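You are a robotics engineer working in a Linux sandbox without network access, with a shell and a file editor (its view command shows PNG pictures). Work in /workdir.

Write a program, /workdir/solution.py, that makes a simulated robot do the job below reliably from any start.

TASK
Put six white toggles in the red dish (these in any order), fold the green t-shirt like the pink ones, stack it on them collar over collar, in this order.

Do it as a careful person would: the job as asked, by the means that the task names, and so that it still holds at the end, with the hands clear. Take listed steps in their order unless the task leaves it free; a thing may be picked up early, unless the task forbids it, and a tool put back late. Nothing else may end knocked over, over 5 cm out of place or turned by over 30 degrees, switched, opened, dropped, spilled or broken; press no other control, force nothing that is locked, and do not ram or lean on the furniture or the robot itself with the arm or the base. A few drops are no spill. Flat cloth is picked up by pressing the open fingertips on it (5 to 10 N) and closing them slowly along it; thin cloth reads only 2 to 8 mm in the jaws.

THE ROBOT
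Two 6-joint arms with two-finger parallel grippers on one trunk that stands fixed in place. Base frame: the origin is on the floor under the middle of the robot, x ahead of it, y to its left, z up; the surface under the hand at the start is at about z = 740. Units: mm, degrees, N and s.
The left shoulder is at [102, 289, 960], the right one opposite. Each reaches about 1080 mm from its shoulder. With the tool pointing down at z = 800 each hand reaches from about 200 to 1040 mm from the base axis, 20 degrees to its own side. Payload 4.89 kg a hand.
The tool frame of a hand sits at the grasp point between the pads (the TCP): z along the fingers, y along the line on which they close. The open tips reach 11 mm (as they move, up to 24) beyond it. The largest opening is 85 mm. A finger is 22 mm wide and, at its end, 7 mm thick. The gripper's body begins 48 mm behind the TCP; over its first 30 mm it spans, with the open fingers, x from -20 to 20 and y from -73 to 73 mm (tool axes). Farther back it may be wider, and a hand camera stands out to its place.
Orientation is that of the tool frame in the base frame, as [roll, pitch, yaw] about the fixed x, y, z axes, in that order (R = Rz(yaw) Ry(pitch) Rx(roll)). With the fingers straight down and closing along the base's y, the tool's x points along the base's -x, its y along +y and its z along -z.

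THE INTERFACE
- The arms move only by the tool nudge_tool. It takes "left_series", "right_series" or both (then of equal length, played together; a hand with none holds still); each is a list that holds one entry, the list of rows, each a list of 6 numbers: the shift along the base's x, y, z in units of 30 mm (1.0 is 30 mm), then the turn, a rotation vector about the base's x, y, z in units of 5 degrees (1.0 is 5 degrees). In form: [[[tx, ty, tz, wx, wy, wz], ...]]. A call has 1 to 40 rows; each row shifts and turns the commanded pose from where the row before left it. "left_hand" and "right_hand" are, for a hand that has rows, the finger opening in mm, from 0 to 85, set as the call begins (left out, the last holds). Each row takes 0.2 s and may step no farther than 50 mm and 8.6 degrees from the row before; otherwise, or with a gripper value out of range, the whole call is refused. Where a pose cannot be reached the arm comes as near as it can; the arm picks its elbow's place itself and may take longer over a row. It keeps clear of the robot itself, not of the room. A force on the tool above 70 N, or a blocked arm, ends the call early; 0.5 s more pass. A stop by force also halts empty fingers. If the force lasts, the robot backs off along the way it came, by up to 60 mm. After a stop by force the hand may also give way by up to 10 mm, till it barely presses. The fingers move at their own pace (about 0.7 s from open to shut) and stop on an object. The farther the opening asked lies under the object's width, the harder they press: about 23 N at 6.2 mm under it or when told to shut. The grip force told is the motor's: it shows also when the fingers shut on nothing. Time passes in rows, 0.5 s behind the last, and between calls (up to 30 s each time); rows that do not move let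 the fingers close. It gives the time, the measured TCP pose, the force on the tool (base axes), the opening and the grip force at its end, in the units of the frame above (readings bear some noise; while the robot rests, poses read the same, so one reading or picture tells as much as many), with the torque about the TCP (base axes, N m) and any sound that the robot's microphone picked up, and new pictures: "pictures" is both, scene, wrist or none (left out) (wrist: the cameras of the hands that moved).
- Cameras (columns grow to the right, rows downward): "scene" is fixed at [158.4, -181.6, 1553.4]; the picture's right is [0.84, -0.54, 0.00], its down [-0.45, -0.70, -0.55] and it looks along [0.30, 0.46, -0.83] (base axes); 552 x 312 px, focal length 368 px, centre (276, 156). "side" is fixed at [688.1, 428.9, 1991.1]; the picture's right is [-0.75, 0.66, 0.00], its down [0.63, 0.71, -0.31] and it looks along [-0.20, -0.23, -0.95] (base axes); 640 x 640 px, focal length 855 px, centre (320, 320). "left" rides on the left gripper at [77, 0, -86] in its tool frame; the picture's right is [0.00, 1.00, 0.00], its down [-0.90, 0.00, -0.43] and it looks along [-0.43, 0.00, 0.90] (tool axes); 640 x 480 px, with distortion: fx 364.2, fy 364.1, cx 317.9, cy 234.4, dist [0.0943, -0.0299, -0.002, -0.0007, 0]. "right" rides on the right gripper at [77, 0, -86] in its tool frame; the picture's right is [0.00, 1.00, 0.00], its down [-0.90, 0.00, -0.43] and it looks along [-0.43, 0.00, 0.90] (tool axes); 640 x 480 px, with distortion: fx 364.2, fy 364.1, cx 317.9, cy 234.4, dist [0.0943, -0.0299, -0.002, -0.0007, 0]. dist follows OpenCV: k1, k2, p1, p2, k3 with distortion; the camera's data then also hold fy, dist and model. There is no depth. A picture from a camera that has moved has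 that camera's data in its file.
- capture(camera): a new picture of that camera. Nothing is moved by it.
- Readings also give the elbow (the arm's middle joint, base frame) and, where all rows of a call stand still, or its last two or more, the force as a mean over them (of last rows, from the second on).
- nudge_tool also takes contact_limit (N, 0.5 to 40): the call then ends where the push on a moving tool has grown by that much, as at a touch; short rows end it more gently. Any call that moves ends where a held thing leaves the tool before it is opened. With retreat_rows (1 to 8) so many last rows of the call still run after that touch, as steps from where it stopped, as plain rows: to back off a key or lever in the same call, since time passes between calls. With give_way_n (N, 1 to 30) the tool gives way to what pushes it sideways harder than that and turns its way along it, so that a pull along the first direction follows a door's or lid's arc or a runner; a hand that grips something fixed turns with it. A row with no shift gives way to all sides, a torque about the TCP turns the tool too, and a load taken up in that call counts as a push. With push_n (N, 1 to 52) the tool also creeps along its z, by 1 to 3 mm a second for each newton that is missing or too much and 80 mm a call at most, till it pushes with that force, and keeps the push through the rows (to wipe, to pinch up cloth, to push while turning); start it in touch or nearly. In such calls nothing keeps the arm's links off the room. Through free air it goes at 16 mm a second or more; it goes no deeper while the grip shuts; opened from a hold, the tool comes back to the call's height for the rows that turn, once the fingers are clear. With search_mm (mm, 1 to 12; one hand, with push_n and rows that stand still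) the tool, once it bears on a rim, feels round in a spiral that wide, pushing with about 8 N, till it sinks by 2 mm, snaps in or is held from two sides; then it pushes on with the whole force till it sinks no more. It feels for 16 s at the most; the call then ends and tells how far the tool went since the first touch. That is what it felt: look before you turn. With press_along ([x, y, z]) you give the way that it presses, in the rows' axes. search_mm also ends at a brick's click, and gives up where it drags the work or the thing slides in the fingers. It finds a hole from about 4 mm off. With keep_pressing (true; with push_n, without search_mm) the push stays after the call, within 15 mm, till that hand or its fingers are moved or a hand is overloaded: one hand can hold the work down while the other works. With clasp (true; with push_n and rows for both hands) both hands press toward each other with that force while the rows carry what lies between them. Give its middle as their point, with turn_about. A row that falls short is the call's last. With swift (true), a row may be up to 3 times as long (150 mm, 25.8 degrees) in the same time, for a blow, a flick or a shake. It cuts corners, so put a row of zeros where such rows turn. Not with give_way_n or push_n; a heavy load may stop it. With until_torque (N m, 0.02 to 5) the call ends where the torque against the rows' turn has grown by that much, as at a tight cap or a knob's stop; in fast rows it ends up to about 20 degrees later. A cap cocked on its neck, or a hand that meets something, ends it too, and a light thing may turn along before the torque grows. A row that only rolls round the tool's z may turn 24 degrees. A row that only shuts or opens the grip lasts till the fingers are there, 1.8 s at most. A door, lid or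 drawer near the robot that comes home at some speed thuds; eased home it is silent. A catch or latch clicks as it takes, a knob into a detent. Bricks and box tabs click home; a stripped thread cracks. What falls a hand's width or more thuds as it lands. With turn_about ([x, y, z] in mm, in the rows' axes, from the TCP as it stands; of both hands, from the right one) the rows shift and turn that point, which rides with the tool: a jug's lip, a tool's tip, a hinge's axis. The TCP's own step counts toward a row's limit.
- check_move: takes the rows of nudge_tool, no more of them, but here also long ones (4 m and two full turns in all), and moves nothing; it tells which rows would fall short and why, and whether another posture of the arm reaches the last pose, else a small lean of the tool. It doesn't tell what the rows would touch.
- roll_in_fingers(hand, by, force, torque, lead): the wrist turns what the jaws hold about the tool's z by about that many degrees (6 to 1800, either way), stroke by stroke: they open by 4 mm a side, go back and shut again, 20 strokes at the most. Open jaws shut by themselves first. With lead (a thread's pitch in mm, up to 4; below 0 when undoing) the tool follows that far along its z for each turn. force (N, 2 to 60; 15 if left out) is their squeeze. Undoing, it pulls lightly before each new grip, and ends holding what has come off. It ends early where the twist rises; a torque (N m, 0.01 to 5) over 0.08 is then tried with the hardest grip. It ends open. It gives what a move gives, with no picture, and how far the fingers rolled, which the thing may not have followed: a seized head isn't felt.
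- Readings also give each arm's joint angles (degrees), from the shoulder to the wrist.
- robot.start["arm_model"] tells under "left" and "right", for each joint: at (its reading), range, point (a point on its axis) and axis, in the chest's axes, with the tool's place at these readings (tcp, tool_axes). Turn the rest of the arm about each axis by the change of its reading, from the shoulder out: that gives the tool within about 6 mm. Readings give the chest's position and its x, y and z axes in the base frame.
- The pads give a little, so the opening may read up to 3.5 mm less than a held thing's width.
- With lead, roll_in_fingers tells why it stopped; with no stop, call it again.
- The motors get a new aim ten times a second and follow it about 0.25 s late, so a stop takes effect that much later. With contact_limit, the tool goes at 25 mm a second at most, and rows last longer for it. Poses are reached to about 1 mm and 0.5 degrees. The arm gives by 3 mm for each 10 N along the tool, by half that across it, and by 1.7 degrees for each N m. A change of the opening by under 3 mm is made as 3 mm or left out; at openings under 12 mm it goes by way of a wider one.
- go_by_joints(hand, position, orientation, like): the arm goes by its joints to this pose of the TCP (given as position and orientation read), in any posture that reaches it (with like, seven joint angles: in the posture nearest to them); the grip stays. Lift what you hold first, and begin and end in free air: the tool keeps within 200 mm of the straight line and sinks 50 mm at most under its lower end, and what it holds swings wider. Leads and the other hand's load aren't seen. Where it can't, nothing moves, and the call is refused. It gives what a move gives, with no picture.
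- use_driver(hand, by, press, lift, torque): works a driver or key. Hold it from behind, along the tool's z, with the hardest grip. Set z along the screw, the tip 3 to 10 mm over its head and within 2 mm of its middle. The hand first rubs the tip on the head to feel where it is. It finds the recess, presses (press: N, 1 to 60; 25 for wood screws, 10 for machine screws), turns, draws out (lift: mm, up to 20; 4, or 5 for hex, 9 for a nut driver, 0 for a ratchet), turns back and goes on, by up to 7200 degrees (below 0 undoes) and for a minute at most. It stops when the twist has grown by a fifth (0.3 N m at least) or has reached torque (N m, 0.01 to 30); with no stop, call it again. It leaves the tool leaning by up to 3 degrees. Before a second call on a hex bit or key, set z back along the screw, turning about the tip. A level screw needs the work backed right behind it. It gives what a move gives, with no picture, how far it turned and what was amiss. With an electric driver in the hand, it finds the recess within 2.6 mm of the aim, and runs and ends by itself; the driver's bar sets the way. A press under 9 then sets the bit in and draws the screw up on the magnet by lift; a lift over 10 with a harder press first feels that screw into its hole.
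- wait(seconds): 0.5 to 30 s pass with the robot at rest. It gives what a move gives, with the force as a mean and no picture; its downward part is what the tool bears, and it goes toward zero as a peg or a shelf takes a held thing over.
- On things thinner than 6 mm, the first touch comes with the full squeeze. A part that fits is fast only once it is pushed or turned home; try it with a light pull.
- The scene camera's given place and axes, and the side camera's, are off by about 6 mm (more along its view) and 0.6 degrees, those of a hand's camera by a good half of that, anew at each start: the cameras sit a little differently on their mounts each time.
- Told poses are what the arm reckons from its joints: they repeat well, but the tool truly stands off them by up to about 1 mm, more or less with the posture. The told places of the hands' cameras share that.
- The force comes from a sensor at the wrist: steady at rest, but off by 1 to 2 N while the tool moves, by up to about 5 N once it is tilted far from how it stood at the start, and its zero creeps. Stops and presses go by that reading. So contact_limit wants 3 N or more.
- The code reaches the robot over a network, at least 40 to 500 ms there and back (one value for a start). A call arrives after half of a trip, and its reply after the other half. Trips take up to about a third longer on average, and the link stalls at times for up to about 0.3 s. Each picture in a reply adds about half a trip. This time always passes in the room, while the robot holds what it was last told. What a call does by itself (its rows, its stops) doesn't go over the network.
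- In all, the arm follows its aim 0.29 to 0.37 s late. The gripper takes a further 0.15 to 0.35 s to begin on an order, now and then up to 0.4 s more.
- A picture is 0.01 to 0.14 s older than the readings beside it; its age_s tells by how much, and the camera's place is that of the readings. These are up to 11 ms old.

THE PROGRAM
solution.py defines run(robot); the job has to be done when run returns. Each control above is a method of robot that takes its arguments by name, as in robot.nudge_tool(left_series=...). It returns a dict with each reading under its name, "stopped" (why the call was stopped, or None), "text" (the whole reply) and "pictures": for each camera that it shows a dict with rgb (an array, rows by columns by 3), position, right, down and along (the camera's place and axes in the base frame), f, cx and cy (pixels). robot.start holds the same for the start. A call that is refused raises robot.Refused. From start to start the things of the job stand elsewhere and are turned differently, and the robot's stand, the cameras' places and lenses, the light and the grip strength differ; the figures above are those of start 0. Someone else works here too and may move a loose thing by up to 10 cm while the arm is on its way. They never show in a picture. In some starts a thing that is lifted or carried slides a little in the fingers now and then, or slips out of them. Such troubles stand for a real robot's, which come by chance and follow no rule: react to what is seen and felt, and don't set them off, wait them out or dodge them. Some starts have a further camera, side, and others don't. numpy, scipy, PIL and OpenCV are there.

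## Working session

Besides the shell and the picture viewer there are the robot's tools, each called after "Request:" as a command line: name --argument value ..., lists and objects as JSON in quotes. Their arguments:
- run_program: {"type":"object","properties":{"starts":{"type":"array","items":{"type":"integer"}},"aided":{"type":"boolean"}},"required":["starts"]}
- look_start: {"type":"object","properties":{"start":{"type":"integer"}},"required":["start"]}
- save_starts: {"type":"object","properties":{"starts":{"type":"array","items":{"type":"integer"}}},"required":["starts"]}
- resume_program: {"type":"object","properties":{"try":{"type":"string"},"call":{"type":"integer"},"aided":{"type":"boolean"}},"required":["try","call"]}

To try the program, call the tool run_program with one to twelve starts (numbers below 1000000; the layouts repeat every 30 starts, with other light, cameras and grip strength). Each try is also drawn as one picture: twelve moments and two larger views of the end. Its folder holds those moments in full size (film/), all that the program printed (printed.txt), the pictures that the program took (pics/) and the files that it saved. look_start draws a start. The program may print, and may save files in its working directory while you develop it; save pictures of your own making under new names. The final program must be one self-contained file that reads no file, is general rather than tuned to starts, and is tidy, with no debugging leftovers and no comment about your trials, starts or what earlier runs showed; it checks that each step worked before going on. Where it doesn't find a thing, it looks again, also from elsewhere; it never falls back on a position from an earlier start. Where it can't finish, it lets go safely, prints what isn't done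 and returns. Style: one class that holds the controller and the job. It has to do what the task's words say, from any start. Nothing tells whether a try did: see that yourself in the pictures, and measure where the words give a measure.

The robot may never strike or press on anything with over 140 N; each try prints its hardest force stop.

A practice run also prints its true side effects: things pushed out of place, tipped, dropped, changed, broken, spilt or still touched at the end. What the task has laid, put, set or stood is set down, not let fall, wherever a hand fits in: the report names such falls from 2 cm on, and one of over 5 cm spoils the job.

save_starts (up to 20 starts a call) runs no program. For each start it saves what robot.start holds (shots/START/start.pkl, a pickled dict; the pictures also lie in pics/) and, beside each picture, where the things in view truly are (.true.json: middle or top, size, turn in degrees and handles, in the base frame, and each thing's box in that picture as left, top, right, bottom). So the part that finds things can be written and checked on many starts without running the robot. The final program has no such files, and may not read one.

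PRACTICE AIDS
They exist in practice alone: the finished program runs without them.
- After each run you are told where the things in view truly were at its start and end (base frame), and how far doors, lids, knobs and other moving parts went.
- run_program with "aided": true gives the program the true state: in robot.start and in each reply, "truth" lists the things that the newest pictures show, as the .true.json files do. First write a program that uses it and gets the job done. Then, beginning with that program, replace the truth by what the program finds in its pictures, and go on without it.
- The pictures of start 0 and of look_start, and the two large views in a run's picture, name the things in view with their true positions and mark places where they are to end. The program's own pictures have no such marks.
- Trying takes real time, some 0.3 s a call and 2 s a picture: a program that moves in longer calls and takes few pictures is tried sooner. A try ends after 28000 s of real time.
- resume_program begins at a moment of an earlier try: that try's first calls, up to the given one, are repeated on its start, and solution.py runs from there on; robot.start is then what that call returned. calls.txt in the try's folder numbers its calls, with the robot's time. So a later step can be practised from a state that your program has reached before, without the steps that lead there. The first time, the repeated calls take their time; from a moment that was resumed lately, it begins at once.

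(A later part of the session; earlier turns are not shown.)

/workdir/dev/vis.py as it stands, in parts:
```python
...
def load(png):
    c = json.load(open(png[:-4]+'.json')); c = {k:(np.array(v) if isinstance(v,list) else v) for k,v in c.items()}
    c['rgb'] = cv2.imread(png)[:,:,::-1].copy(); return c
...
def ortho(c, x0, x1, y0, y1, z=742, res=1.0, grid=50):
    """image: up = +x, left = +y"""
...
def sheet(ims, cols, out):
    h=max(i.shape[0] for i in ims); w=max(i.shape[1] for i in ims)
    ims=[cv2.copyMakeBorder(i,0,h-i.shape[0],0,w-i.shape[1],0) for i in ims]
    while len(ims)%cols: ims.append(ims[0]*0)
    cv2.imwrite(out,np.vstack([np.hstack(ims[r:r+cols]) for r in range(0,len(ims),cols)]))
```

```bash
cd /workdir/runs; ls 010_start0 010_start14; ls -la --time-style=full-iso 010_start0 010_start14 | head -30; tail -25 010_start0/log.txt | cut -c1-260; echo; tail -28 010_start14/log.txt | cut -c1-260; ls 010_start14/pics | grep png | tail -14
```

```text
010_start0:
calls.txt
film
film.png
log.txt
pics
printed.txt
solution.py

010_start14:
calls.txt
film
film.png
log.txt
pics
printed.txt
solution.py
010_start0:
total 1236
drwxr-xr-x  4 agent agent    4096 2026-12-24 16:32:02.245277000 +0000 .
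drwxr-xr-x 12 agent agent    4096 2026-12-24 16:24:56.069296139 +0000 ..
-rw-r--r--  1 agent agent    2459 1970-01-01 00:00:00.000000000 +0000 calls.txt
drwxr-xr-x  2 agent agent    4096 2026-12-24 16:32:02.229277000 +0000 film
-rw-r--r--  1 agent agent 1203026 1970-01-01 00:00:00.000000000 +0000 film.png
-rw-r--r--  1 agent agent   11179 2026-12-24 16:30:45.837280431 +0000 log.txt
drwxr-xr-x  2 agent agent    4096 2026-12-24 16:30:00.492219409 +0000 pics
-rw-r--r--  1 agent agent      30 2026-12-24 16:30:45.837280431 +0000 printed.txt
-rw-r--r--  1 agent agent   24419 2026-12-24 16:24:56.074994562 +0000 solution.py

010_start14:
total 1320
drwxr-xr-x  4 agent agent    4096 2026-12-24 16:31:36.801278142 +0000 .
drwxr-xr-x 12 agent agent    4096 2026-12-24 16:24:56.069296139 +0000 ..
-rw-r--r--  1 agent agent    2595 1970-01-01 00:00:00.000000000 +0000 calls.txt
drwxr-xr-x  2 agent agent    4096 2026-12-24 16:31:36.781278143 +0000 film
-rw-r--r--  1 agent agent 1293409 1970-01-01 00:00:00.000000000 +0000 film.png
-rw-r--r--  1 agent agent   11862 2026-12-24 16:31:20.317278883 +0000 log.txt
drwxr-xr-x  2 agent agent    4096 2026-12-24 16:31:20.247149950 +0000 pics
-rw-r--r--  1 agent agent       0 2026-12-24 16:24:56.232096241 +0000 printed.txt
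-rw-r--r--  1 agent agent   24419 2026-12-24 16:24:55.938899136 +0000 solution.py
  181.7 3 None {'push_n': 6.0} l [538.2, -115.5, 741.2, -0.1, 0.3, -0.0] F [-0.4, -0.8, 5.8] w 34.8 1.1 r [276.3, -30.2, 741.0, 0.0, 0.1, 0.2] F [-0.2, -0.8, 5.0] w 34.8 0.2 
  184.0 3 0 {'push_n': 6.0} l [538.5, -115.3, 742.3, -0.1, 0.4, -0.0] F [0.7, -0.8, 4.4] w 2.4 23.4 r [276.9, -29.8, 742.3, 0.0, 0.1, 0.4] F [0.1, 1.0, 5.2] w 3.5 23.7 
NOTE side pinch
  189.1 21 None  l [536.8, 118.3, 756.5, -0.1, -0.1, 0.1] F [1.5, -1.1, 0.4] w 2.4 22.8 r [276.4, 32.7, 754.5, -0.0, 0.1, -0.4] F [-0.1, 0.0, 0.1] w 3.5 22.4 
  190.5 1 24  l [536.8, 118.3, 756.5, -0.1, -0.1, 0.1] F [1.5, -1.0, 0.5] w 24.4 0.1 r [276.5, 32.7, 754.5, -0.0, 0.1, -0.5] F [-0.1, -0.1, 0.4] w 23.5 0.1 
NOTE side open
  192.8 7 None  l [537.5, 172.2, 759.8, -0.1, -0.1, 0.0] F [1.0, -1.2, 0.6] w 24.4 0.0 r [276.3, 72.2, 757.9, 0.0, -0.0, 0.1] F [-0.1, -0.1, -0.1] w 23.5 0.1 
  196.8 16 85  l [497.0, 113.8, 1135.1, -0.1, -13.0, -0.3] F [0.2, -0.9, -0.1] w 85.1 0.1 r [420.2, -329.4, 998.9, 0.0, -0.2, 0.0] F [0.1, 0.5, -0.4] w 84.7 0.1 
SHIRT [[444.5, 166.8], 1.5, 364.9, 311.6] area 88388
  202.3 19 34.0  l [534.3, 326.6, 746.0, 1.8, -0.1, 0.1] F [1.3, 0.2, -0.2] w 33.7 0.1 r [274.8, 238.4, 745.6, 1.4, 0.1, -0.1] F [-0.2, 0.7, 0.0] w 34.1 0.1 
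  203.7 3 None {'push_n': 6.0} l [534.6, 326.7, 741.7, 1.8, -0.0, 0.1] F [0.8, 0.0, 2.3] w 34.1 0.2 r [275.4, 238.8, 741.0, 1.4, 0.2, -0.1] F [-0.9, -0.4, 5.9] w 34.3 0.6 
  205.0 3 None {'push_n': 6.0} l [534.7, 326.7, 741.5, 1.8, 0.0, -0.0] F [0.1, 0.2, 4.8] w 34.1 0.1 r [275.4, 238.7, 741.0, 1.4, 0.2, -0.2] F [-0.4, -0.3, 6.1] w 34.3 1.4 
  207.0 3 0 {'push_n': 6.0} l [535.1, 326.5, 742.2, 1.8, 0.1, -0.1] F [1.3, -1.8, 5.0] w 1.5 22.8 r [275.7, 238.5, 742.3, 1.4, 0.3, -0.2] F [0.0, -1.3, 6.6] w 2.0 22.9 
NOTE side pinch
  212.1 21 None  l [538.9, 100.2, 760.5, 1.3, -0.3, 0.1] F [0.0, -0.7, 0.5] w 1.5 22.5 r [274.6, 174.2, 754.0, 1.4, -0.2, 0.1] F [0.2, 0.2, 0.2] w 2.0 23.2 
  213.7 1 24  l [538.9, 100.2, 760.6, 1.3, -0.3, 0.1] F [0.3, -0.5, 0.4] w 23.5 0.0 r [274.6, 174.2, 754.0, 1.4, -0.2, 0.1] F [0.1, 0.1, 0.2] w 24.0 0.0 
NOTE side open
  215.9 7 None  l [540.9, 44.4, 762.8, 1.7, 0.1, 0.0] F [0.3, -0.8, 0.1] w 23.5 0.0 r [276.8, 134.5, 756.2, 1.4, -0.2, 0.1] F [0.1, 0.4, -0.2] w 24.0 0.0 
  219.9 16 85  l [495.0, 167.5, 1135.7, 0.1, -12.8, 0.1] F [-0.2, -1.1, -0.3] w 85.1 0.1 r [419.7, -330.1, 1000.5, 0.1, 0.1, 0.3] F [-0.2, 0.6, -0.5] w 85.1 0.1 
SHIRT [[445.1, 122.0], 1.2, 359.6, 186.2] area 62171
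  224.4 15 44.0  l [605.0, 190.2, 751.7, -89.0, 0.1, 0.1] F [0.8, 0.0, 0.7] w 44.0 0.0 r [617.0, 64.2, 752.1, 91.2, 0.3, 0.1] F [0.2, 0.2, 0.0] w 44.4 0.0 
  225.8 3 None {'push_n': 6.0} l [605.1, 190.0, 746.7, -88.9, 0.1, 0.1] F [1.1, -1.0, 0.1] w 44.0 0.2 r [616.6, 63.9, 745.0, 91.2, 0.3, 0.1] F [0.3, 0.2, 0.0] w 44.4 0.1 
  227.2 3 None {'push_n': 6.0} l [605.2, 189.8, 742.4, -88.9, 0.1, 0.1] F [0.5, -1.2, 4.0] w 44.0 0.5 r [617.0, 63.8, 741.4, 91.2, 0.1, 0.1] F [-0.3, -0.7, 8.0] w 45.1 1.1 
  233.3 3 0 {'push_n': 6.0} l [605.0, 189.6, 743.9, -88.9, -0.1, 0.1] F [-0.5, -0.5, 5.2] w 2.0 23.0 r [617.0, 64.4, 743.6, 91.2, 0.3, 0.1] F [-1.0, -0.5, 5.7] w 0.0 7.4 
TROUBLE the shoulders were not caught

NOTE side open
  217.5 7 None  l [689.5, 170.3, 759.2, 0.2, -0.1, 0.2] F [0.4, -0.7, -0.1] w 23.9 0.0 r [431.4, 69.9, 756.6, 0.0, -0.2, -0.1] F [0.6, -0.7, 0.3] w 23.6 0.0 
  221.7 16 85  l [650.2, 109.8, 1135.3, -0.2, -12.9, -0.4] F [-0.1, 0.2, -0.7] w 84.9 0.0 r [419.3, -329.3, 1000.3, -0.0, 0.2, -0.1] F [0.5, -0.1, 0.0] w 85.2 0.2 
SHIRT [[598.1, 161.3], 0.8, 362.6, 319.3] area 91247
  227.6 19 34.0  l [687.9, 322.4, 746.4, 0.6, -0.2, 0.3] F [0.0, 0.0, 0.2] w 34.4 0.0 r [430.2, 237.9, 746.6, 0.9, -0.0, 0.1] F [0.5, -0.9, 0.1] w 34.1 0.0 
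  229.1 3 None {'push_n': 6.0} l [688.3, 322.6, 741.0, 0.6, -0.1, 0.2] F [-0.4, 0.5, 3.8] w 34.4 0.1 r [430.6, 237.4, 741.1, 0.9, 0.1, 0.1] F [0.3, -0.4, 3.4] w 34.1 0.0 
  230.6 3 None {'push_n': 6.0} l [688.5, 322.4, 740.7, 0.6, 0.0, -0.0] F [-1.0, 0.3, 6.6] w 34.7 0.1 r [430.6, 237.6, 740.9, 0.9, 0.1, 0.0] F [0.0, -0.9, 6.3] w 34.4 0.4 
  232.9 3 0 {'push_n': 6.0} l [688.6, 322.6, 741.9, 0.6, 0.1, -0.1] F [0.3, -1.2, 4.6] w 1.9 23.0 r [431.0, 237.6, 742.1, 0.9, 0.2, 0.0] F [0.0, -1.3, 6.4] w 2.8 22.5 
NOTE side pinch
  238.5 21 None  l [689.9, 94.3, 760.7, 0.6, -0.1, 0.1] F [-0.1, 0.1, 0.1] w 1.9 22.4 r [430.5, 172.6, 754.6, 0.9, 0.1, 0.0] F [0.7, -0.6, 0.4] w 2.8 22.9 
  240.0 1 24  l [690.0, 94.4, 760.8, 1.1, -0.1, -0.0] F [-0.1, -0.1, 0.2] w 23.9 0.0 r [430.5, 172.7, 754.6, 0.4, 0.1, 0.0] F [0.3, -0.3, 0.7] w 23.6 0.0 
NOTE side open
  242.7 7 None  l [691.8, 40.0, 762.9, 0.6, -0.1, 0.1] F [0.2, 0.3, 0.1] w 23.9 0.0 r [431.1, 132.6, 756.6, 0.9, 0.1, 0.0] F [0.2, 0.0, 0.1] w 23.6 0.2 
  246.8 16 85  l [647.9, 161.3, 1135.1, 0.1, -12.9, 0.2] F [0.3, 0.1, -0.5] w 85.2 0.0 r [420.0, -329.6, 999.5, -0.0, -0.3, 0.1] F [0.6, -0.1, -0.2] w 84.9 0.1 
SHIRT [[596.9, 108.5], 0.5, 359.6, 180.5] area 62074
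  252.0 15 44.0  l [758.8, 175.0, 752.3, -89.7, -0.2, -0.1] F [0.2, -0.2, 0.3] w 44.0 0.0 r [757.2, 43.6, 753.3, 90.7, -0.0, 0.1] F [0.8, -0.3, 0.5] w 44.0 0.0 
  253.5 3 None {'push_n': 6.0} l [758.9, 174.9, 745.3, -89.6, -0.1, -0.1] F [0.2, 0.0, 0.1] w 44.0 0.1 r [758.1, 43.6, 745.4, 90.7, 0.1, 0.1] F [-0.1, -0.7, 0.3] w 44.0 0.1 
  255.0 3 None {'push_n': 6.0} l [759.2, 174.6, 741.2, -89.6, -0.2, -0.1] F [-0.2, 0.2, 5.8] w 44.3 1.0 r [757.9, 43.5, 742.1, 90.7, -0.0, 0.1] F [0.1, -0.5, 4.8] w 44.3 0.5 
  258.3 3 0 {'push_n': 6.0} l [759.2, 174.3, 743.4, -89.7, -0.1, -0.1] F [-1.1, 0.1, 5.9] w 2.5 18.6 r [757.6, 43.6, 743.9, 90.6, -0.1, 0.1] F [-0.1, -0.6, 6.5] w 3.1 23.3 
NOTE half pinch
  262.2 13 None  l [610.9, 173.1, 861.5, -89.7, -0.1, -0.1] F [0.6, -0.2, 0.1] w 2.5 19.5 r [612.5, 43.1, 859.7, 90.6, 0.2, -0.3] F [0.9, -0.1, 0.0] w 2.8 22.7 
NOTE half mid
  266.1 13 None  l [464.3, 173.3, 762.4, -89.2, 0.3, 0.2] F [0.2, -0.5, 1.1] w 2.5 18.4 r [467.7, 41.1, 762.1, 90.7, -0.1, 0.1] F [0.9, -0.1, 1.8] w 2.8 22.5 
  267.7 1 24  l [464.3, 173.3, 762.6, -89.2, 0.3, 0.2] F [0.1, -0.3, 0.5] w 24.5 0.0 r [467.4, 41.1, 762.4, 90.7, -0.0, 0.2] F [0.7, -0.5, 1.2] w 23.9 0.0 
NOTE half open
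  270.4 7 None  l [413.3, 171.7, 761.3, -89.7, 0.0, -0.1] F [0.5, -0.3, -0.6] w 24.5 0.5 r [418.2, 41.1, 761.4, 90.1, 0.1, 0.2] F [0.9, -0.3, 0.2] w 23.9 0.0 
  274.3 15 85  l [557.7, 107.7, 945.6, 0.2, -13.2, -0.0] F [-0.3, -0.2, -0.5] w 85.2 0.0 r [419.5, -330.0, 999.6, 0.1, -0.2, 0.1] F [0.7, -1.0, -0.9] w 85.2 0.1 
SHIRT [[496.0, 118.8], 1.2, 191.7, 190.8] area 34588
109_left.png
111_left.png
113_left.png
115_left.png
120_left.png
123_left.png
127_left.png
133_left.png
137_left.png
140_left.png
146_left.png
148_left.png
152_left.png
155_left.png
```

View /workdir/runs/010_start14/film.png

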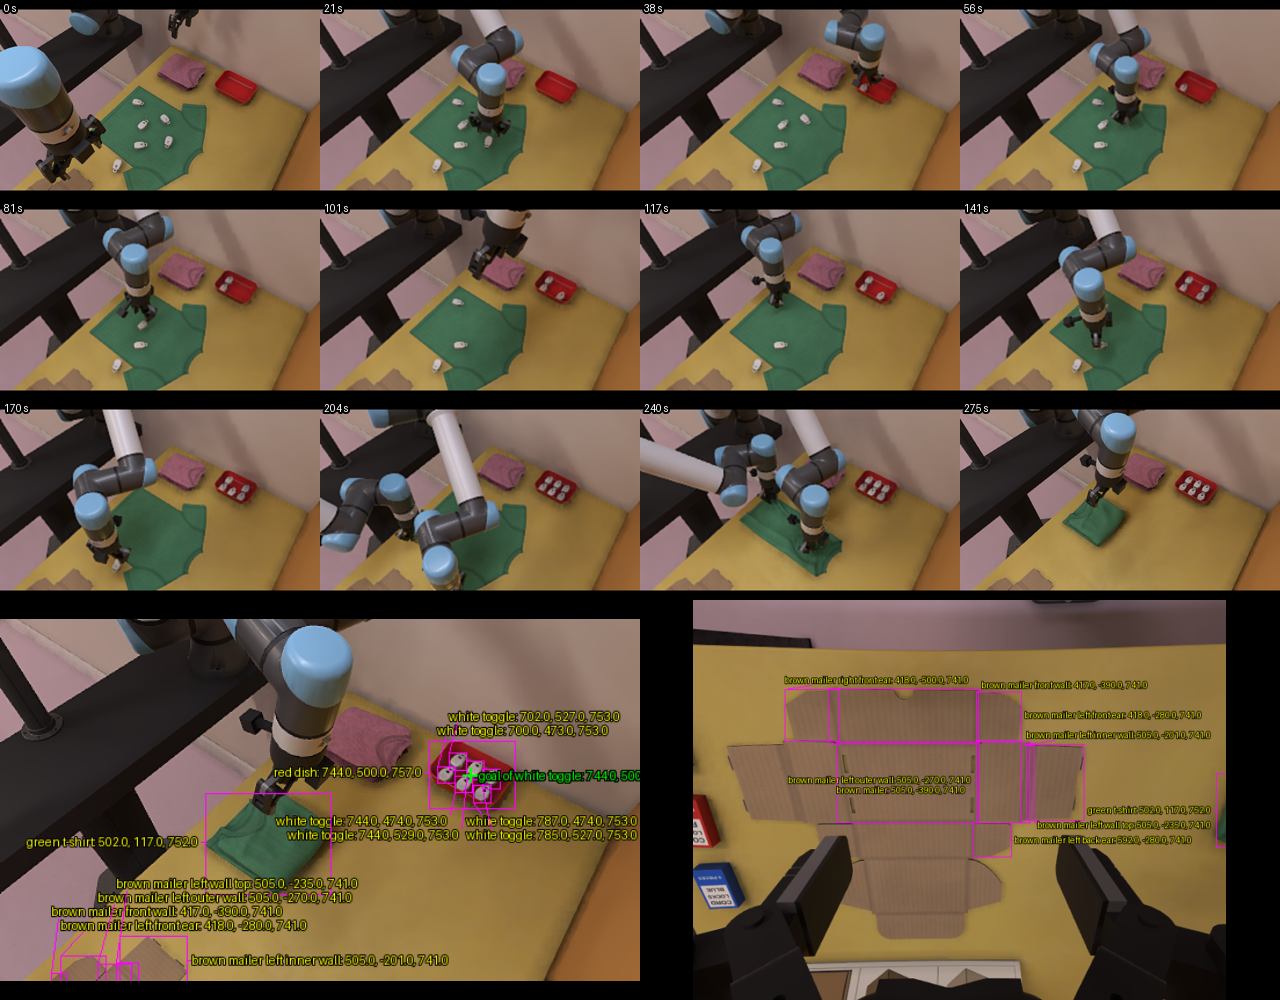

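```bash
cd /workdir/dev; cat > show.py <<'EOF'
import sys, glob, os
from vis import *
# usage: show.py RUN[:start] cols scale first_pic_number [last] ; contact sheet of the run's pictures
def rundir(a):
    r,_,s=a.partition(':')
    return sorted(glob.glob(f'/workdir/runs/{int(r):03d}_*' + (f'start{s}' if s else '')))[0]
def pics(a):
    fs=sorted(glob.glob(rundir(a)+'/pics/*.png'),key=lambda f:int(os.path.basename(f).split('_')[0]))
    return [f for f in fs if not os.path.basename(f).startswith('000')]
if __name__=='__main__':
    cols=int(sys.argv[2]); sc=float(sys.argv[3]); sel=sys.argv[4] if len(sys.argv)>4 else ':'
    ims=[]
    for a in sys.argv[1].split(','):
        fs=pics(a)
        fs=eval(f'fs[{sel}]') if ':' in sel else [fs[int(i)] for i in sel.split(',')]
        for f in fs:
            b=os.path.basename(f)[:-4]; c=load(f)
            im=np.ascontiguousarray(cv2.resize(c['rgb'][:,:,::-1],None,fx=sc,fy=sc,interpolation=cv2.INTER_AREA))
            cv2.putText(im,a+' '+b,(5,18),0,.5,(0,255,255),1); ims.append(im)
    sheet(ims,cols,'/tmp/m1.png'); print(len(ims))
EOF
python3 show.py 10:14 3 0.7 -- 2>/dev/null; python3 show.py 10:14 3 0.7 -9:
```

```text
9
```

View /tmp/m1.png

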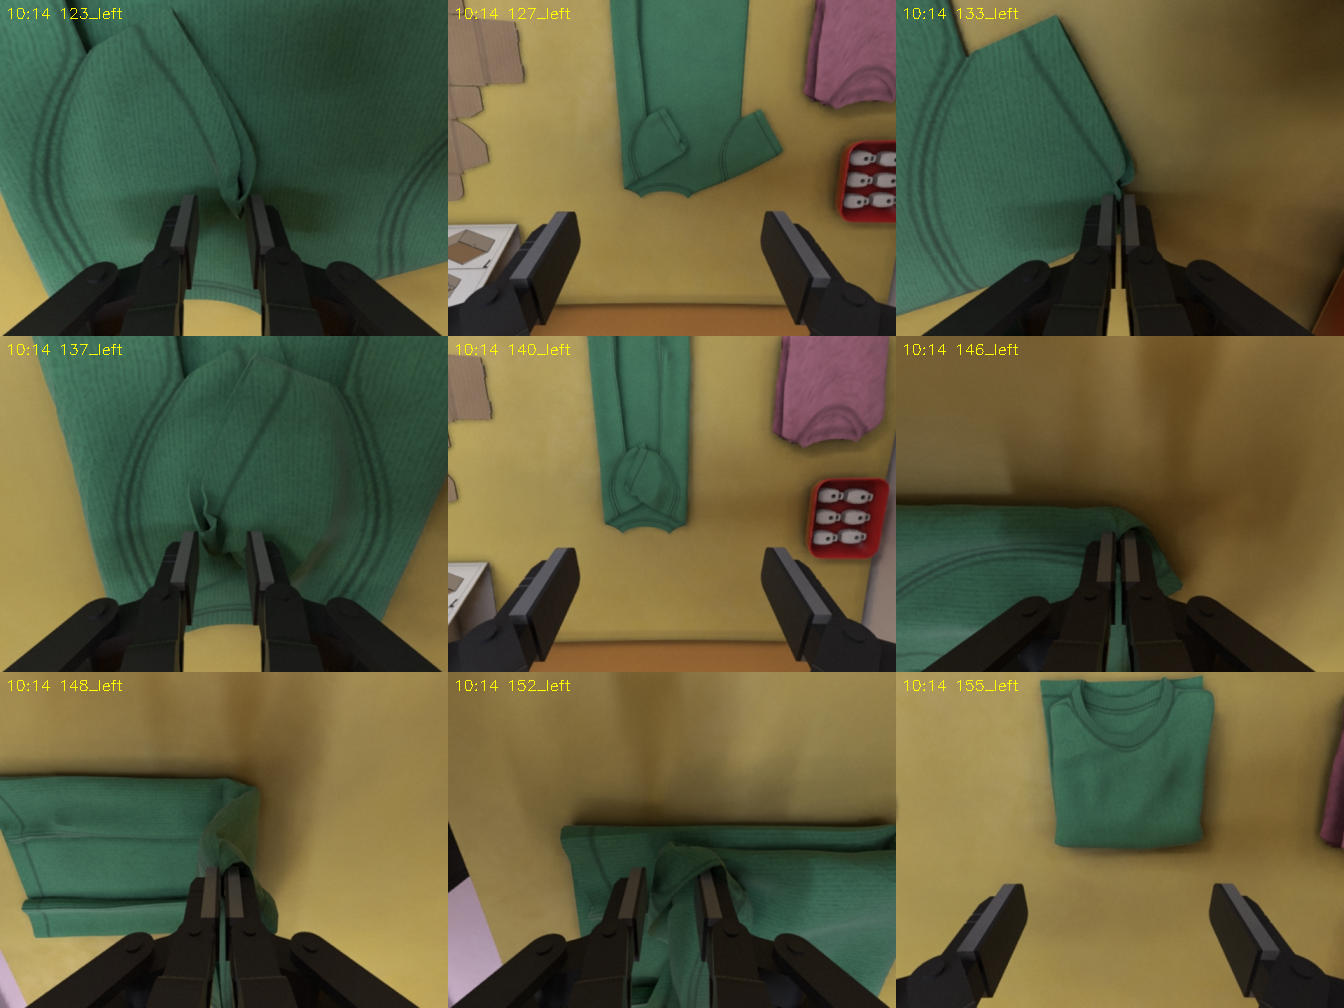

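```bash
cd /workdir/dev; python3 - <<'EOF'
from vis import *
from show import *
c=load(pics('10:14')[-1])
a=ortho(c,360,640,-20,260,755,0.45,50)
c0=load(pics('10:0')[-2]); 
b=ortho(c0,230,680,0,250,750,0.72,50)
print(pics('10:0')[-2:])
d=load(pics('10:0')[-1])
e=ortho(d,230,680,0,250,750,0.72,50)
sheet([a,b,e],3,'/tmp/m1.png')
EOF
head -40 ../runs/010_start14/log.txt | cut -c1-200
```

```text
['/workdir/runs/010_start0/pics/138_left.png', '/workdir/runs/010_start0/pics/142_left.png']
  3.9 14 85  l [643.0, 107.4, 1135.3, 0.1, -12.9, -0.1] F [0.5, 0.1, -0.2] w 85.2 0.0 r [420.7, -330.3, 1000.4, 0.0, -0.0, 0.0] F [0.5, -0.3, -0.5] w 85.2 0.0 
  8.1 14 85  l [667.3, 337.1, 1128.4, -90.3, 0.0, 25.2] F [0.5, -0.1, -0.4] w 85.2 0.0 
SURVEY [1.1, 0.2, 1.6] 586.0 [[597.9, 110.1], 0.0, 373.8, 457.0] [[743.5, 501.4], 0.5, 158.9, 130.4] [[505.9, 441.2], 4.8, 189.3, 178.1]
  12.3 14 85  l [648.9, 110.1, 1135.2, 0.2, -12.7, 0.4] F [-0.3, 0.0, 0.3] w 85.2 0.1 
TOG [([575.0, -75.0], -67), ([540.0, 112.0], 86), ([449.0, 178.0], 18), ([588.0, 33.0], 42), ([592.0, 184.0], -15), ([664.0, 114.0], -68)]
  16.4 14 85  l [742.6, 451.4, 915.7, -90.1, -0.3, 13.3] F [0.3, -0.4, 0.1] w 85.2 0.1 
DISH [[743.7, 501.6], 0.0, 159.8, 130.0] 0
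  21.2 14 52  l [663.7, 113.4, 809.3, -67.5, 0.1, -0.2] F [0.3, 0.0, 0.2] w 52.4 0.0 
TOG [([588.0, 33.0], 44), ([539.0, 110.0], 86), ([666.0, 108.0], -67), ([597.0, 181.0], 4)]
  22.8 1 None  l [666.5, 108.4, 773.7, -66.5, -0.1, 0.3] F [-0.3, 0.0, 0.2] w 52.4 0.0 
  24.9 6 None {'contact_limit': 6} l [666.3, 107.6, 744.2, -66.5, 0.1, -0.2] F [-0.3, -0.5, 0.6] w 52.4 0.1 
  27.2 1 0  l [666.4, 107.6, 744.4, -66.5, 0.2, -0.1] F [0.1, -0.4, 0.7] w 28.8 22.8 
  32.3 21 None  l [704.3, 476.4, 793.5, 90.0, 0.1, 16.2] F [0.4, -0.6, -0.3] w 28.8 22.7 
  35.0 9 None {'contact_limit': 4} l [703.2, 476.4, 751.6, 90.0, -0.0, 16.1] F [0.5, -0.6, 0.0] w 28.8 22.6 
  36.5 1 35.8  l [703.2, 476.3, 751.7, 90.1, -0.0, 16.1] F [0.6, -0.4, 0.4] w 35.6 0.0 
  37.8 2 None  l [703.2, 460.7, 804.9, 89.9, -0.1, 15.9] F [0.7, -0.2, -0.1] w 35.6 0.0 
  41.7 15 85  l [648.5, 109.7, 1134.7, -0.0, -12.9, 0.2] F [0.1, -0.1, 0.1] w 85.2 0.2 
TOG [([575.0, -75.0], -67), ([540.0, 111.0], 86), ([450.0, 179.0], 21), ([588.0, 33.0], 42), ([593.0, 185.0], -16)]
  45.9 14 85  l [744.4, 451.6, 915.7, -90.1, -0.2, 13.0] F [0.2, -0.4, 0.2] w 85.2 0.1 
DISH [[743.8, 501.2], 0.2, 159.8, 129.8] 434
  50.7 14 52  l [591.9, 184.6, 809.7, -16.2, -0.3, 0.2] F [0.0, 0.2, 0.0] w 52.1 0.1 
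TOG [([595.0, 31.0], 38), ([542.0, 108.0], 88), ([600.0, 183.0], -15)]
  52.2 1 None  l [600.6, 182.1, 773.9, -14.5, -0.1, -0.2] F [0.3, 0.0, -0.1] w 52.1 0.1 
  54.3 6 None {'contact_limit': 6} l [599.2, 182.8, 744.7, -14.5, 0.0, -0.2] F [0.2, 0.0, 0.0] w 52.1 0.1 
  56.0 1 0  l [599.4, 183.0, 744.8, -14.5, 0.3, 0.1] F [0.2, 0.0, 0.5] w 28.8 22.8 
  60.3 16 None  l [704.6, 526.2, 797.6, 90.3, 0.3, 27.9] F [0.7, -0.7, 0.2] w 28.8 23.0 
  63.0 9 None {'contact_limit': 4} l [703.6, 526.0, 756.2, 90.2, 0.0, 28.3] F [0.7, -0.4, 0.3] w 28.8 22.8 
  64.5 1 35.8  l [703.6, 525.9, 756.2, 90.1, -0.3, 28.0] F [0.5, -0.4, 0.4] w 35.6 0.1 
  65.8 2 None  l [703.3, 500.1, 804.0, 90.2, -0.4, 28.0] F [0.6, 0.0, -0.4] w 35.6 0.2 
  69.8 15 85  l [647.5, 110.4, 1135.7, -0.1, -13.0, -0.2] F [0.1, 0.4, 0.0] w 84.9 0.0 
TOG [([541.0, 112.0], 87), ([575.0, -75.0], -66), ([454.0, 180.0], 19), ([588.0, 33.0], 40)]
  73.9 14 85  l [744.4, 450.8, 915.4, -89.9, -0.0, 12.7] F [0.4, -0.4, 0.2] w 84.9 0.1 
DISH [[743.9, 501.7], 0.0, 159.8, 129.4] 939
  80.9 26 52  l [540.6, 111.5, 809.8, 87.0, -0.0, 0.0] F [0.0, 0.6, -0.1] w 52.1 0.1 
TOG [([593.0, 37.0], 41), ([542.0, 113.0], 86), ([445.0, 181.0], -78)]
  82.5 1 None  l [541.7, 112.2, 773.1, 86.0, 0.0, -0.0] F [0.3, -0.3, 0.3] w 52.1 0.1 
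  84.6 6 None {'contact_limit': 6} l [542.8, 112.8, 744.8, 85.9, 0.1, -0.1] F [0.5, 0.1, 0.3] w 52.1 0.1 
  86.9 1 0  l [542.6, 112.9, 744.8, 85.9, 0.1, -0.1] F [0.3, 0.0, 0.3] w 28.8 22.7 
  90.9 11 None  l [783.5, 476.8, 793.1, 90.0, -0.1, 16.7] F [0.9, -0.2, -0.3] w 28.8 22.4 
  94.5 9 None {'contact_limit': 4} l [783.8, 477.8, 753.2, 90.0, 0.0, 17.4] F [0.7, -0.2, 0.1] w 28.8 22.7 
```

View /tmp/m1.png

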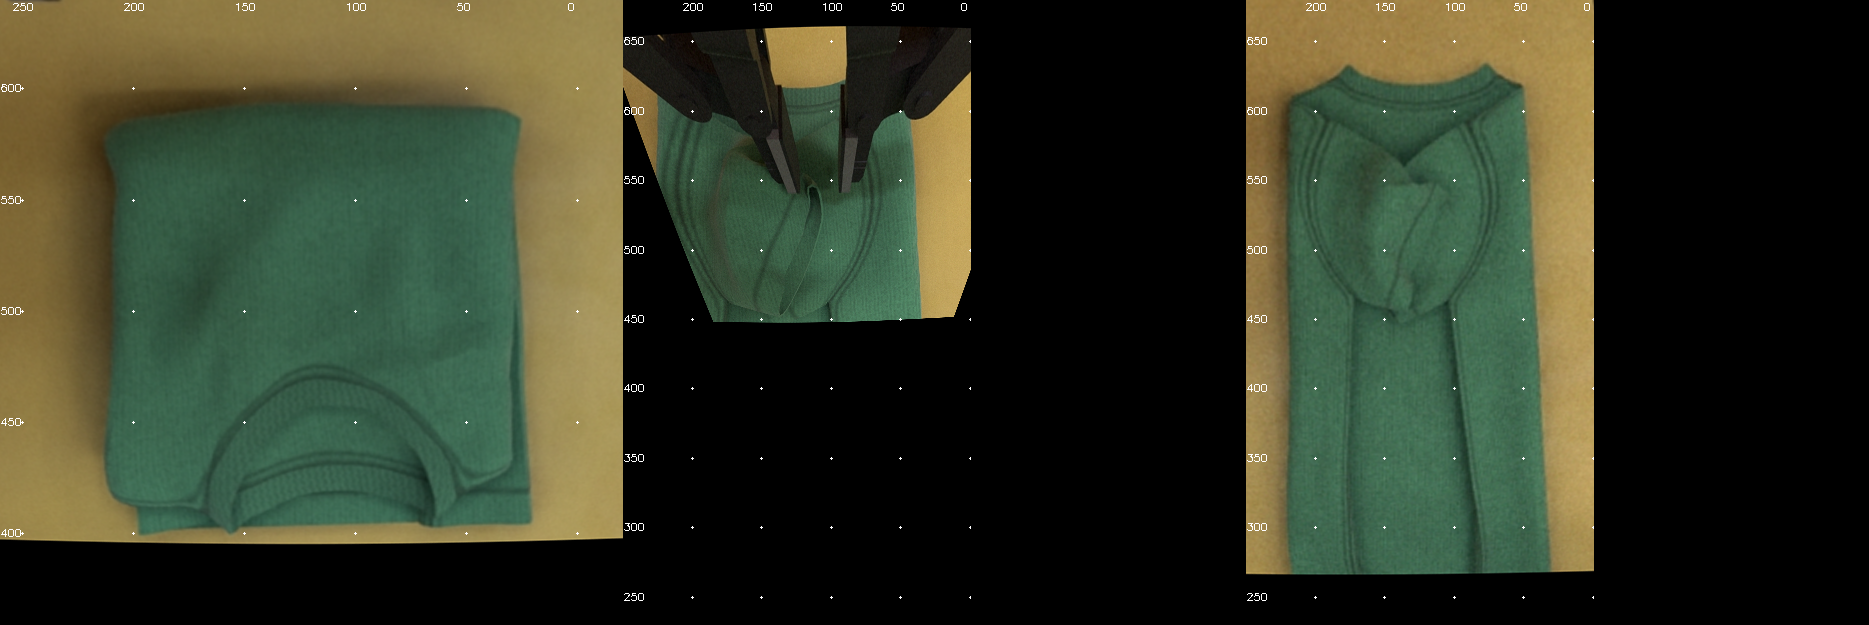

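```bash
cd /workdir/dev; cat e7.py; echo ----; cat e6.py; ls ../runs; cat ../runs/009*/log.txt | cut -c1-220 | head -40; cat ../runs/009*/calls.txt | tail -5; tail -8 ../runs/010_start14/calls.txt
```

```text
def run(robot):
    d = Dev(robot); d.last = robot.start
    c=np.array([505,109.])
    d.go('right',[((620,-100,900),Rv((1,0,0),35)@down(-90))],hand=85,step=45)
    d.go('left',[((*c,850),down(45)),((*c,785),None,25)],hand=80,step=45)
    d.go('left',[((*c,750),None,3)],contact_limit=4)
    d.grip('left',80,n=3,push_n=4)
    p=d.pose('left')[0]
    d.go('left',[(p,down(-45))],turn=5); d.cap('right')
    d.go('left',[(p+(0,0,80),None),(p+(-40,0,200),down(0))]); d.cap('left'); d.shirt()
    t=d.truth('green')[0]; cs=np.array(t['corners']); e=cs[np.argsort(-cs[:,1])[:2],:2]; m=e.mean(0)
    v=e[0]-e[1]; a=(np.degrees(np.arctan2(v[1],v[0]))+90)%180-90; say('edge',m,a)
    n=Rz(a)[:2,:2]@np.array([0,1.])
    W=56; bite=42; q=m-n*(bite-W/2)
    d.go('left',[((*q,850),down(a)),((*q,780),None,25)],hand=W,step=45)
    d.go('left',[((*q,750),None,3)],contact_limit=4)
    d.grip('left',W,n=3,push_n=8)
    d.grip('left',0,n=3,push_n=8)
    d.cap('left'); d.cap('right')
    # tow
    pc=np.array([353,443.]); ax=pc+Rz(8)[:2,:2]@np.array([25,0.])
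    d.go('left',[((ax[0]+20,230,800),down(0)),((ax[0],320,850),None)],step=12); d.cap('right'); d.cap('scene')
    T=Rv((1,0,0),35)
    d.go('left',[((ax[0],400,850),Rv((1,0,0),15)@down(0)),((ax[0],ax[1]+100,840),T@down(0))],step=10); d.cap('right'); d.cap('scene')
    w=[]
    for f in np.linspace(0,1,21)[1:]:
        an=90+98*f; r=100+8*f
        w.append(((*(ax+r*np.array([np.cos(np.radians(an)),np.sin(np.radians(an))])),840-18*f),Rv((1,0,0),35*(1-f))@Rv((0,1,0),20*f)@down(98*f)))
    d.go('left',w[:10]); d.cap('right'); d.cap('scene')
    d.go('left',w[10:]); d.cap('right'); 
    p=d.pose('left')[0]
    d.go('left',[(p-(0,0,25),None,3)],contact_limit=3)
    d.grip('left',30)
    p=d.pose('left')[0]
    d.go('left',[(p+(0,0,60),None,10),((400,330,1000),down(0))]); d.grip('left',85); d.cap('left'); d.cap('right'); d.cap('scene'); d.shirt()
----
def run(robot):
    d = Dev(robot); d.last = robot.start
    xf,y0=413,109
    W=52; bite=38
    x=xf+bite-W/2
    R=down(-90)
    d.go('right',[((560,-230,860),Rv((1,0,0),50)@down(90))],hand=85,step=45)
    d.go('left',[((x,y0,850),R),((x,y0,785),None,25)],hand=W,step=45)
    d.grip('left',W,n=3,push_n=7)
    d.cap('right')
    d.grip('left',0,n=3,push_n=7)
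    d.cap('right'); d.cap('left')
    r=165; xc=x+r
    w=[((xc-r*np.cos(a),y0,770+r*np.sin(a)),R) for a in np.radians(np.linspace(0,90,13)[1:])]
    d.go('left',w[:6]); d.cap('right')
    d.go('left',w[6:]+[((xc,y0,1000),R,15)]); d.cap('right')
    d.go('left',[((xc,y0,1000),down(0))]); d.cap('right')
    R=down(90)
    d.go('left',[((xc,y0,1000),R)]); d.cap('right')
    w=[((xc-r*np.cos(a)+10,y0,774+r*np.sin(a)),R) for a in np.radians(np.linspace(90,0,13))]
    d.go('left',w[:7],step=15); d.cap('right')
    d.go('left',w[7:],step=15); d.cap('right')
    d.grip('left',30); d.cap('right'); d.cap('left')
    p=d.pose('left')[0]
    d.go('left',[(p+(-10,0,60),None,10),((490,y0,950),down(0))]); d.grip('left',85); d.cap('left'); d.cap('right'); d.shirt()
002_start18
003_start0
004_start0
005_start0
006_start0
007_start0
008_start0
009_start0
010_start0
010_start14
[] t=176.8 right p=[620.7, -101.2, 900.4] o=[179.9, -34.9, 90.1] F=[-0.7, -1.5, 1.0] w=85.1 g=0.1 stop=None
[] t=179.4 left p=[504.5, 108.8, 785.3] o=[-180.0, -0.2, -134.8] F=[0.5, -0.9, 0.1] w=80.3 g=0.1 stop=None
[] t=182.0 left p=[505.0, 108.4, 764.8] o=[-180.0, -0.1, -134.8] F=[0.6, -0.3, 2.5] w=80.7 g=0.8 stop=stopped in row 10 (left hand): the force on the tool changed by as much as was asked; the 
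[grip] t=183.4 left p=[505.0, 108.5, 764.2] o=[-180.0, -0.1, -134.8] F=[0.8, -0.4, 3.2] w=80.7 g=1.5 stop=None
[] t=187.9 left p=[505.4, 108.7, 764.2] o=[179.8, 0.0, 135.0] F=[0.0, -0.4, 2.6] w=80.7 g=0.9 stop=None
[] t=190.6 left p=[464.1, 108.2, 963.3] o=[-179.6, 0.2, 179.6] F=[0.5, -1.8, -0.5] w=80.3 g=0.0 stop=None
{'centre': [506.0, 115.0, 753.0], 'corners': [[586.0, 17.0, 750.0], [581.0, 204.0, 748.0], [422.0, 192.0, 750.0], [436.0, 11.0, 750.0]], 'top_z': 779.0, 'own_corners': [[490.0, 23.0, 746.0], [523.0, 42.0, 750.0], [462.0,
edge [501.5 198. ] 4.316027519865628
[] t=192.9 left p=[502.8, 184.4, 780.5] o=[179.8, -0.1, -175.5] F=[1.7, -0.7, 0.6] w=56.3 g=0.1 stop=None
[] t=194.9 left p=[502.9, 184.3, 767.6] o=[-180.0, -0.1, -175.5] F=[-0.1, 0.2, 3.5] w=56.3 g=0.5 stop=stopped in row 7 (left hand): the force on the tool changed by as much as was asked; the c
[grip] t=196.3 left p=[503.2, 183.9, 766.3] o=[-179.9, -0.1, -175.6] F=[-0.8, -0.6, 6.8] w=57.2 g=1.2 stop=None
[grip] t=199.7 left p=[503.8, 184.2, 770.8] o=[179.9, 0.0, -175.5] F=[0.0, -0.5, 7.6] w=7.3 g=18.0 stop=None
[] t=204.5 left p=[376.8, 320.3, 846.4] o=[179.9, -0.1, -179.9] F=[0.9, -0.5, -1.3] w=6.8 g=17.5 stop=None
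[] t=210.1 left p=[378.0, 547.6, 840.0] o=[145.0, -0.1, 180.0] F=[-0.3, 1.2, 2.2] w=6.4 g=16.6 stop=None
[] t=213.0 left p=[299.2, 514.6, 831.0] o=[161.0, 6.9, -130.6] F=[-0.2, 0.7, 0.8] w=5.5 g=15.2 stop=None
[] t=216.0 left p=[270.3, 431.1, 821.7] o=[160.2, 2.8, -82.4] F=[-0.2, -1.0, 0.1] w=5.3 g=13.9 stop=None
[] t=217.7 left p=[270.5, 431.8, 815.1] o=[160.1, 2.8, -82.4] F=[-0.8, -1.7, 3.1] w=5.3 g=14.0 stop=stopped in row 5 (left hand): the force on the tool changed by as much as was asked; the c
[grip] t=219.2 left p=[270.7, 431.8, 815.8] o=[160.2, 2.8, -82.4] F=[0.0, -1.2, 3.8] w=30.8 g=0.0 stop=None
[] t=223.9 left p=[399.3, 330.0, 999.8] o=[-180.0, 0.1, 179.9] F=[0.5, -0.7, -0.1] w=29.9 g=0.1 stop=None
[grip] t=225.5 left p=[399.2, 330.1, 999.7] o=[-180.0, 0.0, 179.8] F=[0.8, -1.2, -0.2] w=85.1 g=0.0 stop=None
{'centre': [314.0, 445.0, 792.0], 'corners': [[422.0, 387.0, 789.0], [402.0, 537.0, 790.0], [220.0, 503.0, 777.0], [250.0, 354.0, 788.0]], 'top_z': 818.0, 'own_corners': [[409.0, 436.0, 786.0], [385.0, 471.0, 789.0], [33
99 223.9 s nudge_tool
100 225.5 s nudge_tool
101 225.5 s capture
102 225.7 s capture
103 225.8 s capture
117 262.2 s nudge_tool
118 262.5 s capture
119 266.1 s nudge_tool
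120 267.7 s nudge_tool
121 267.9 s capture
122 270.4 s nudge_tool
123 274.3 s nudge_tool
124 274.6 s capture
```

```bash
cd /workdir/dev; python3 show.py 9 4 0.5 :
```

```text
15
```

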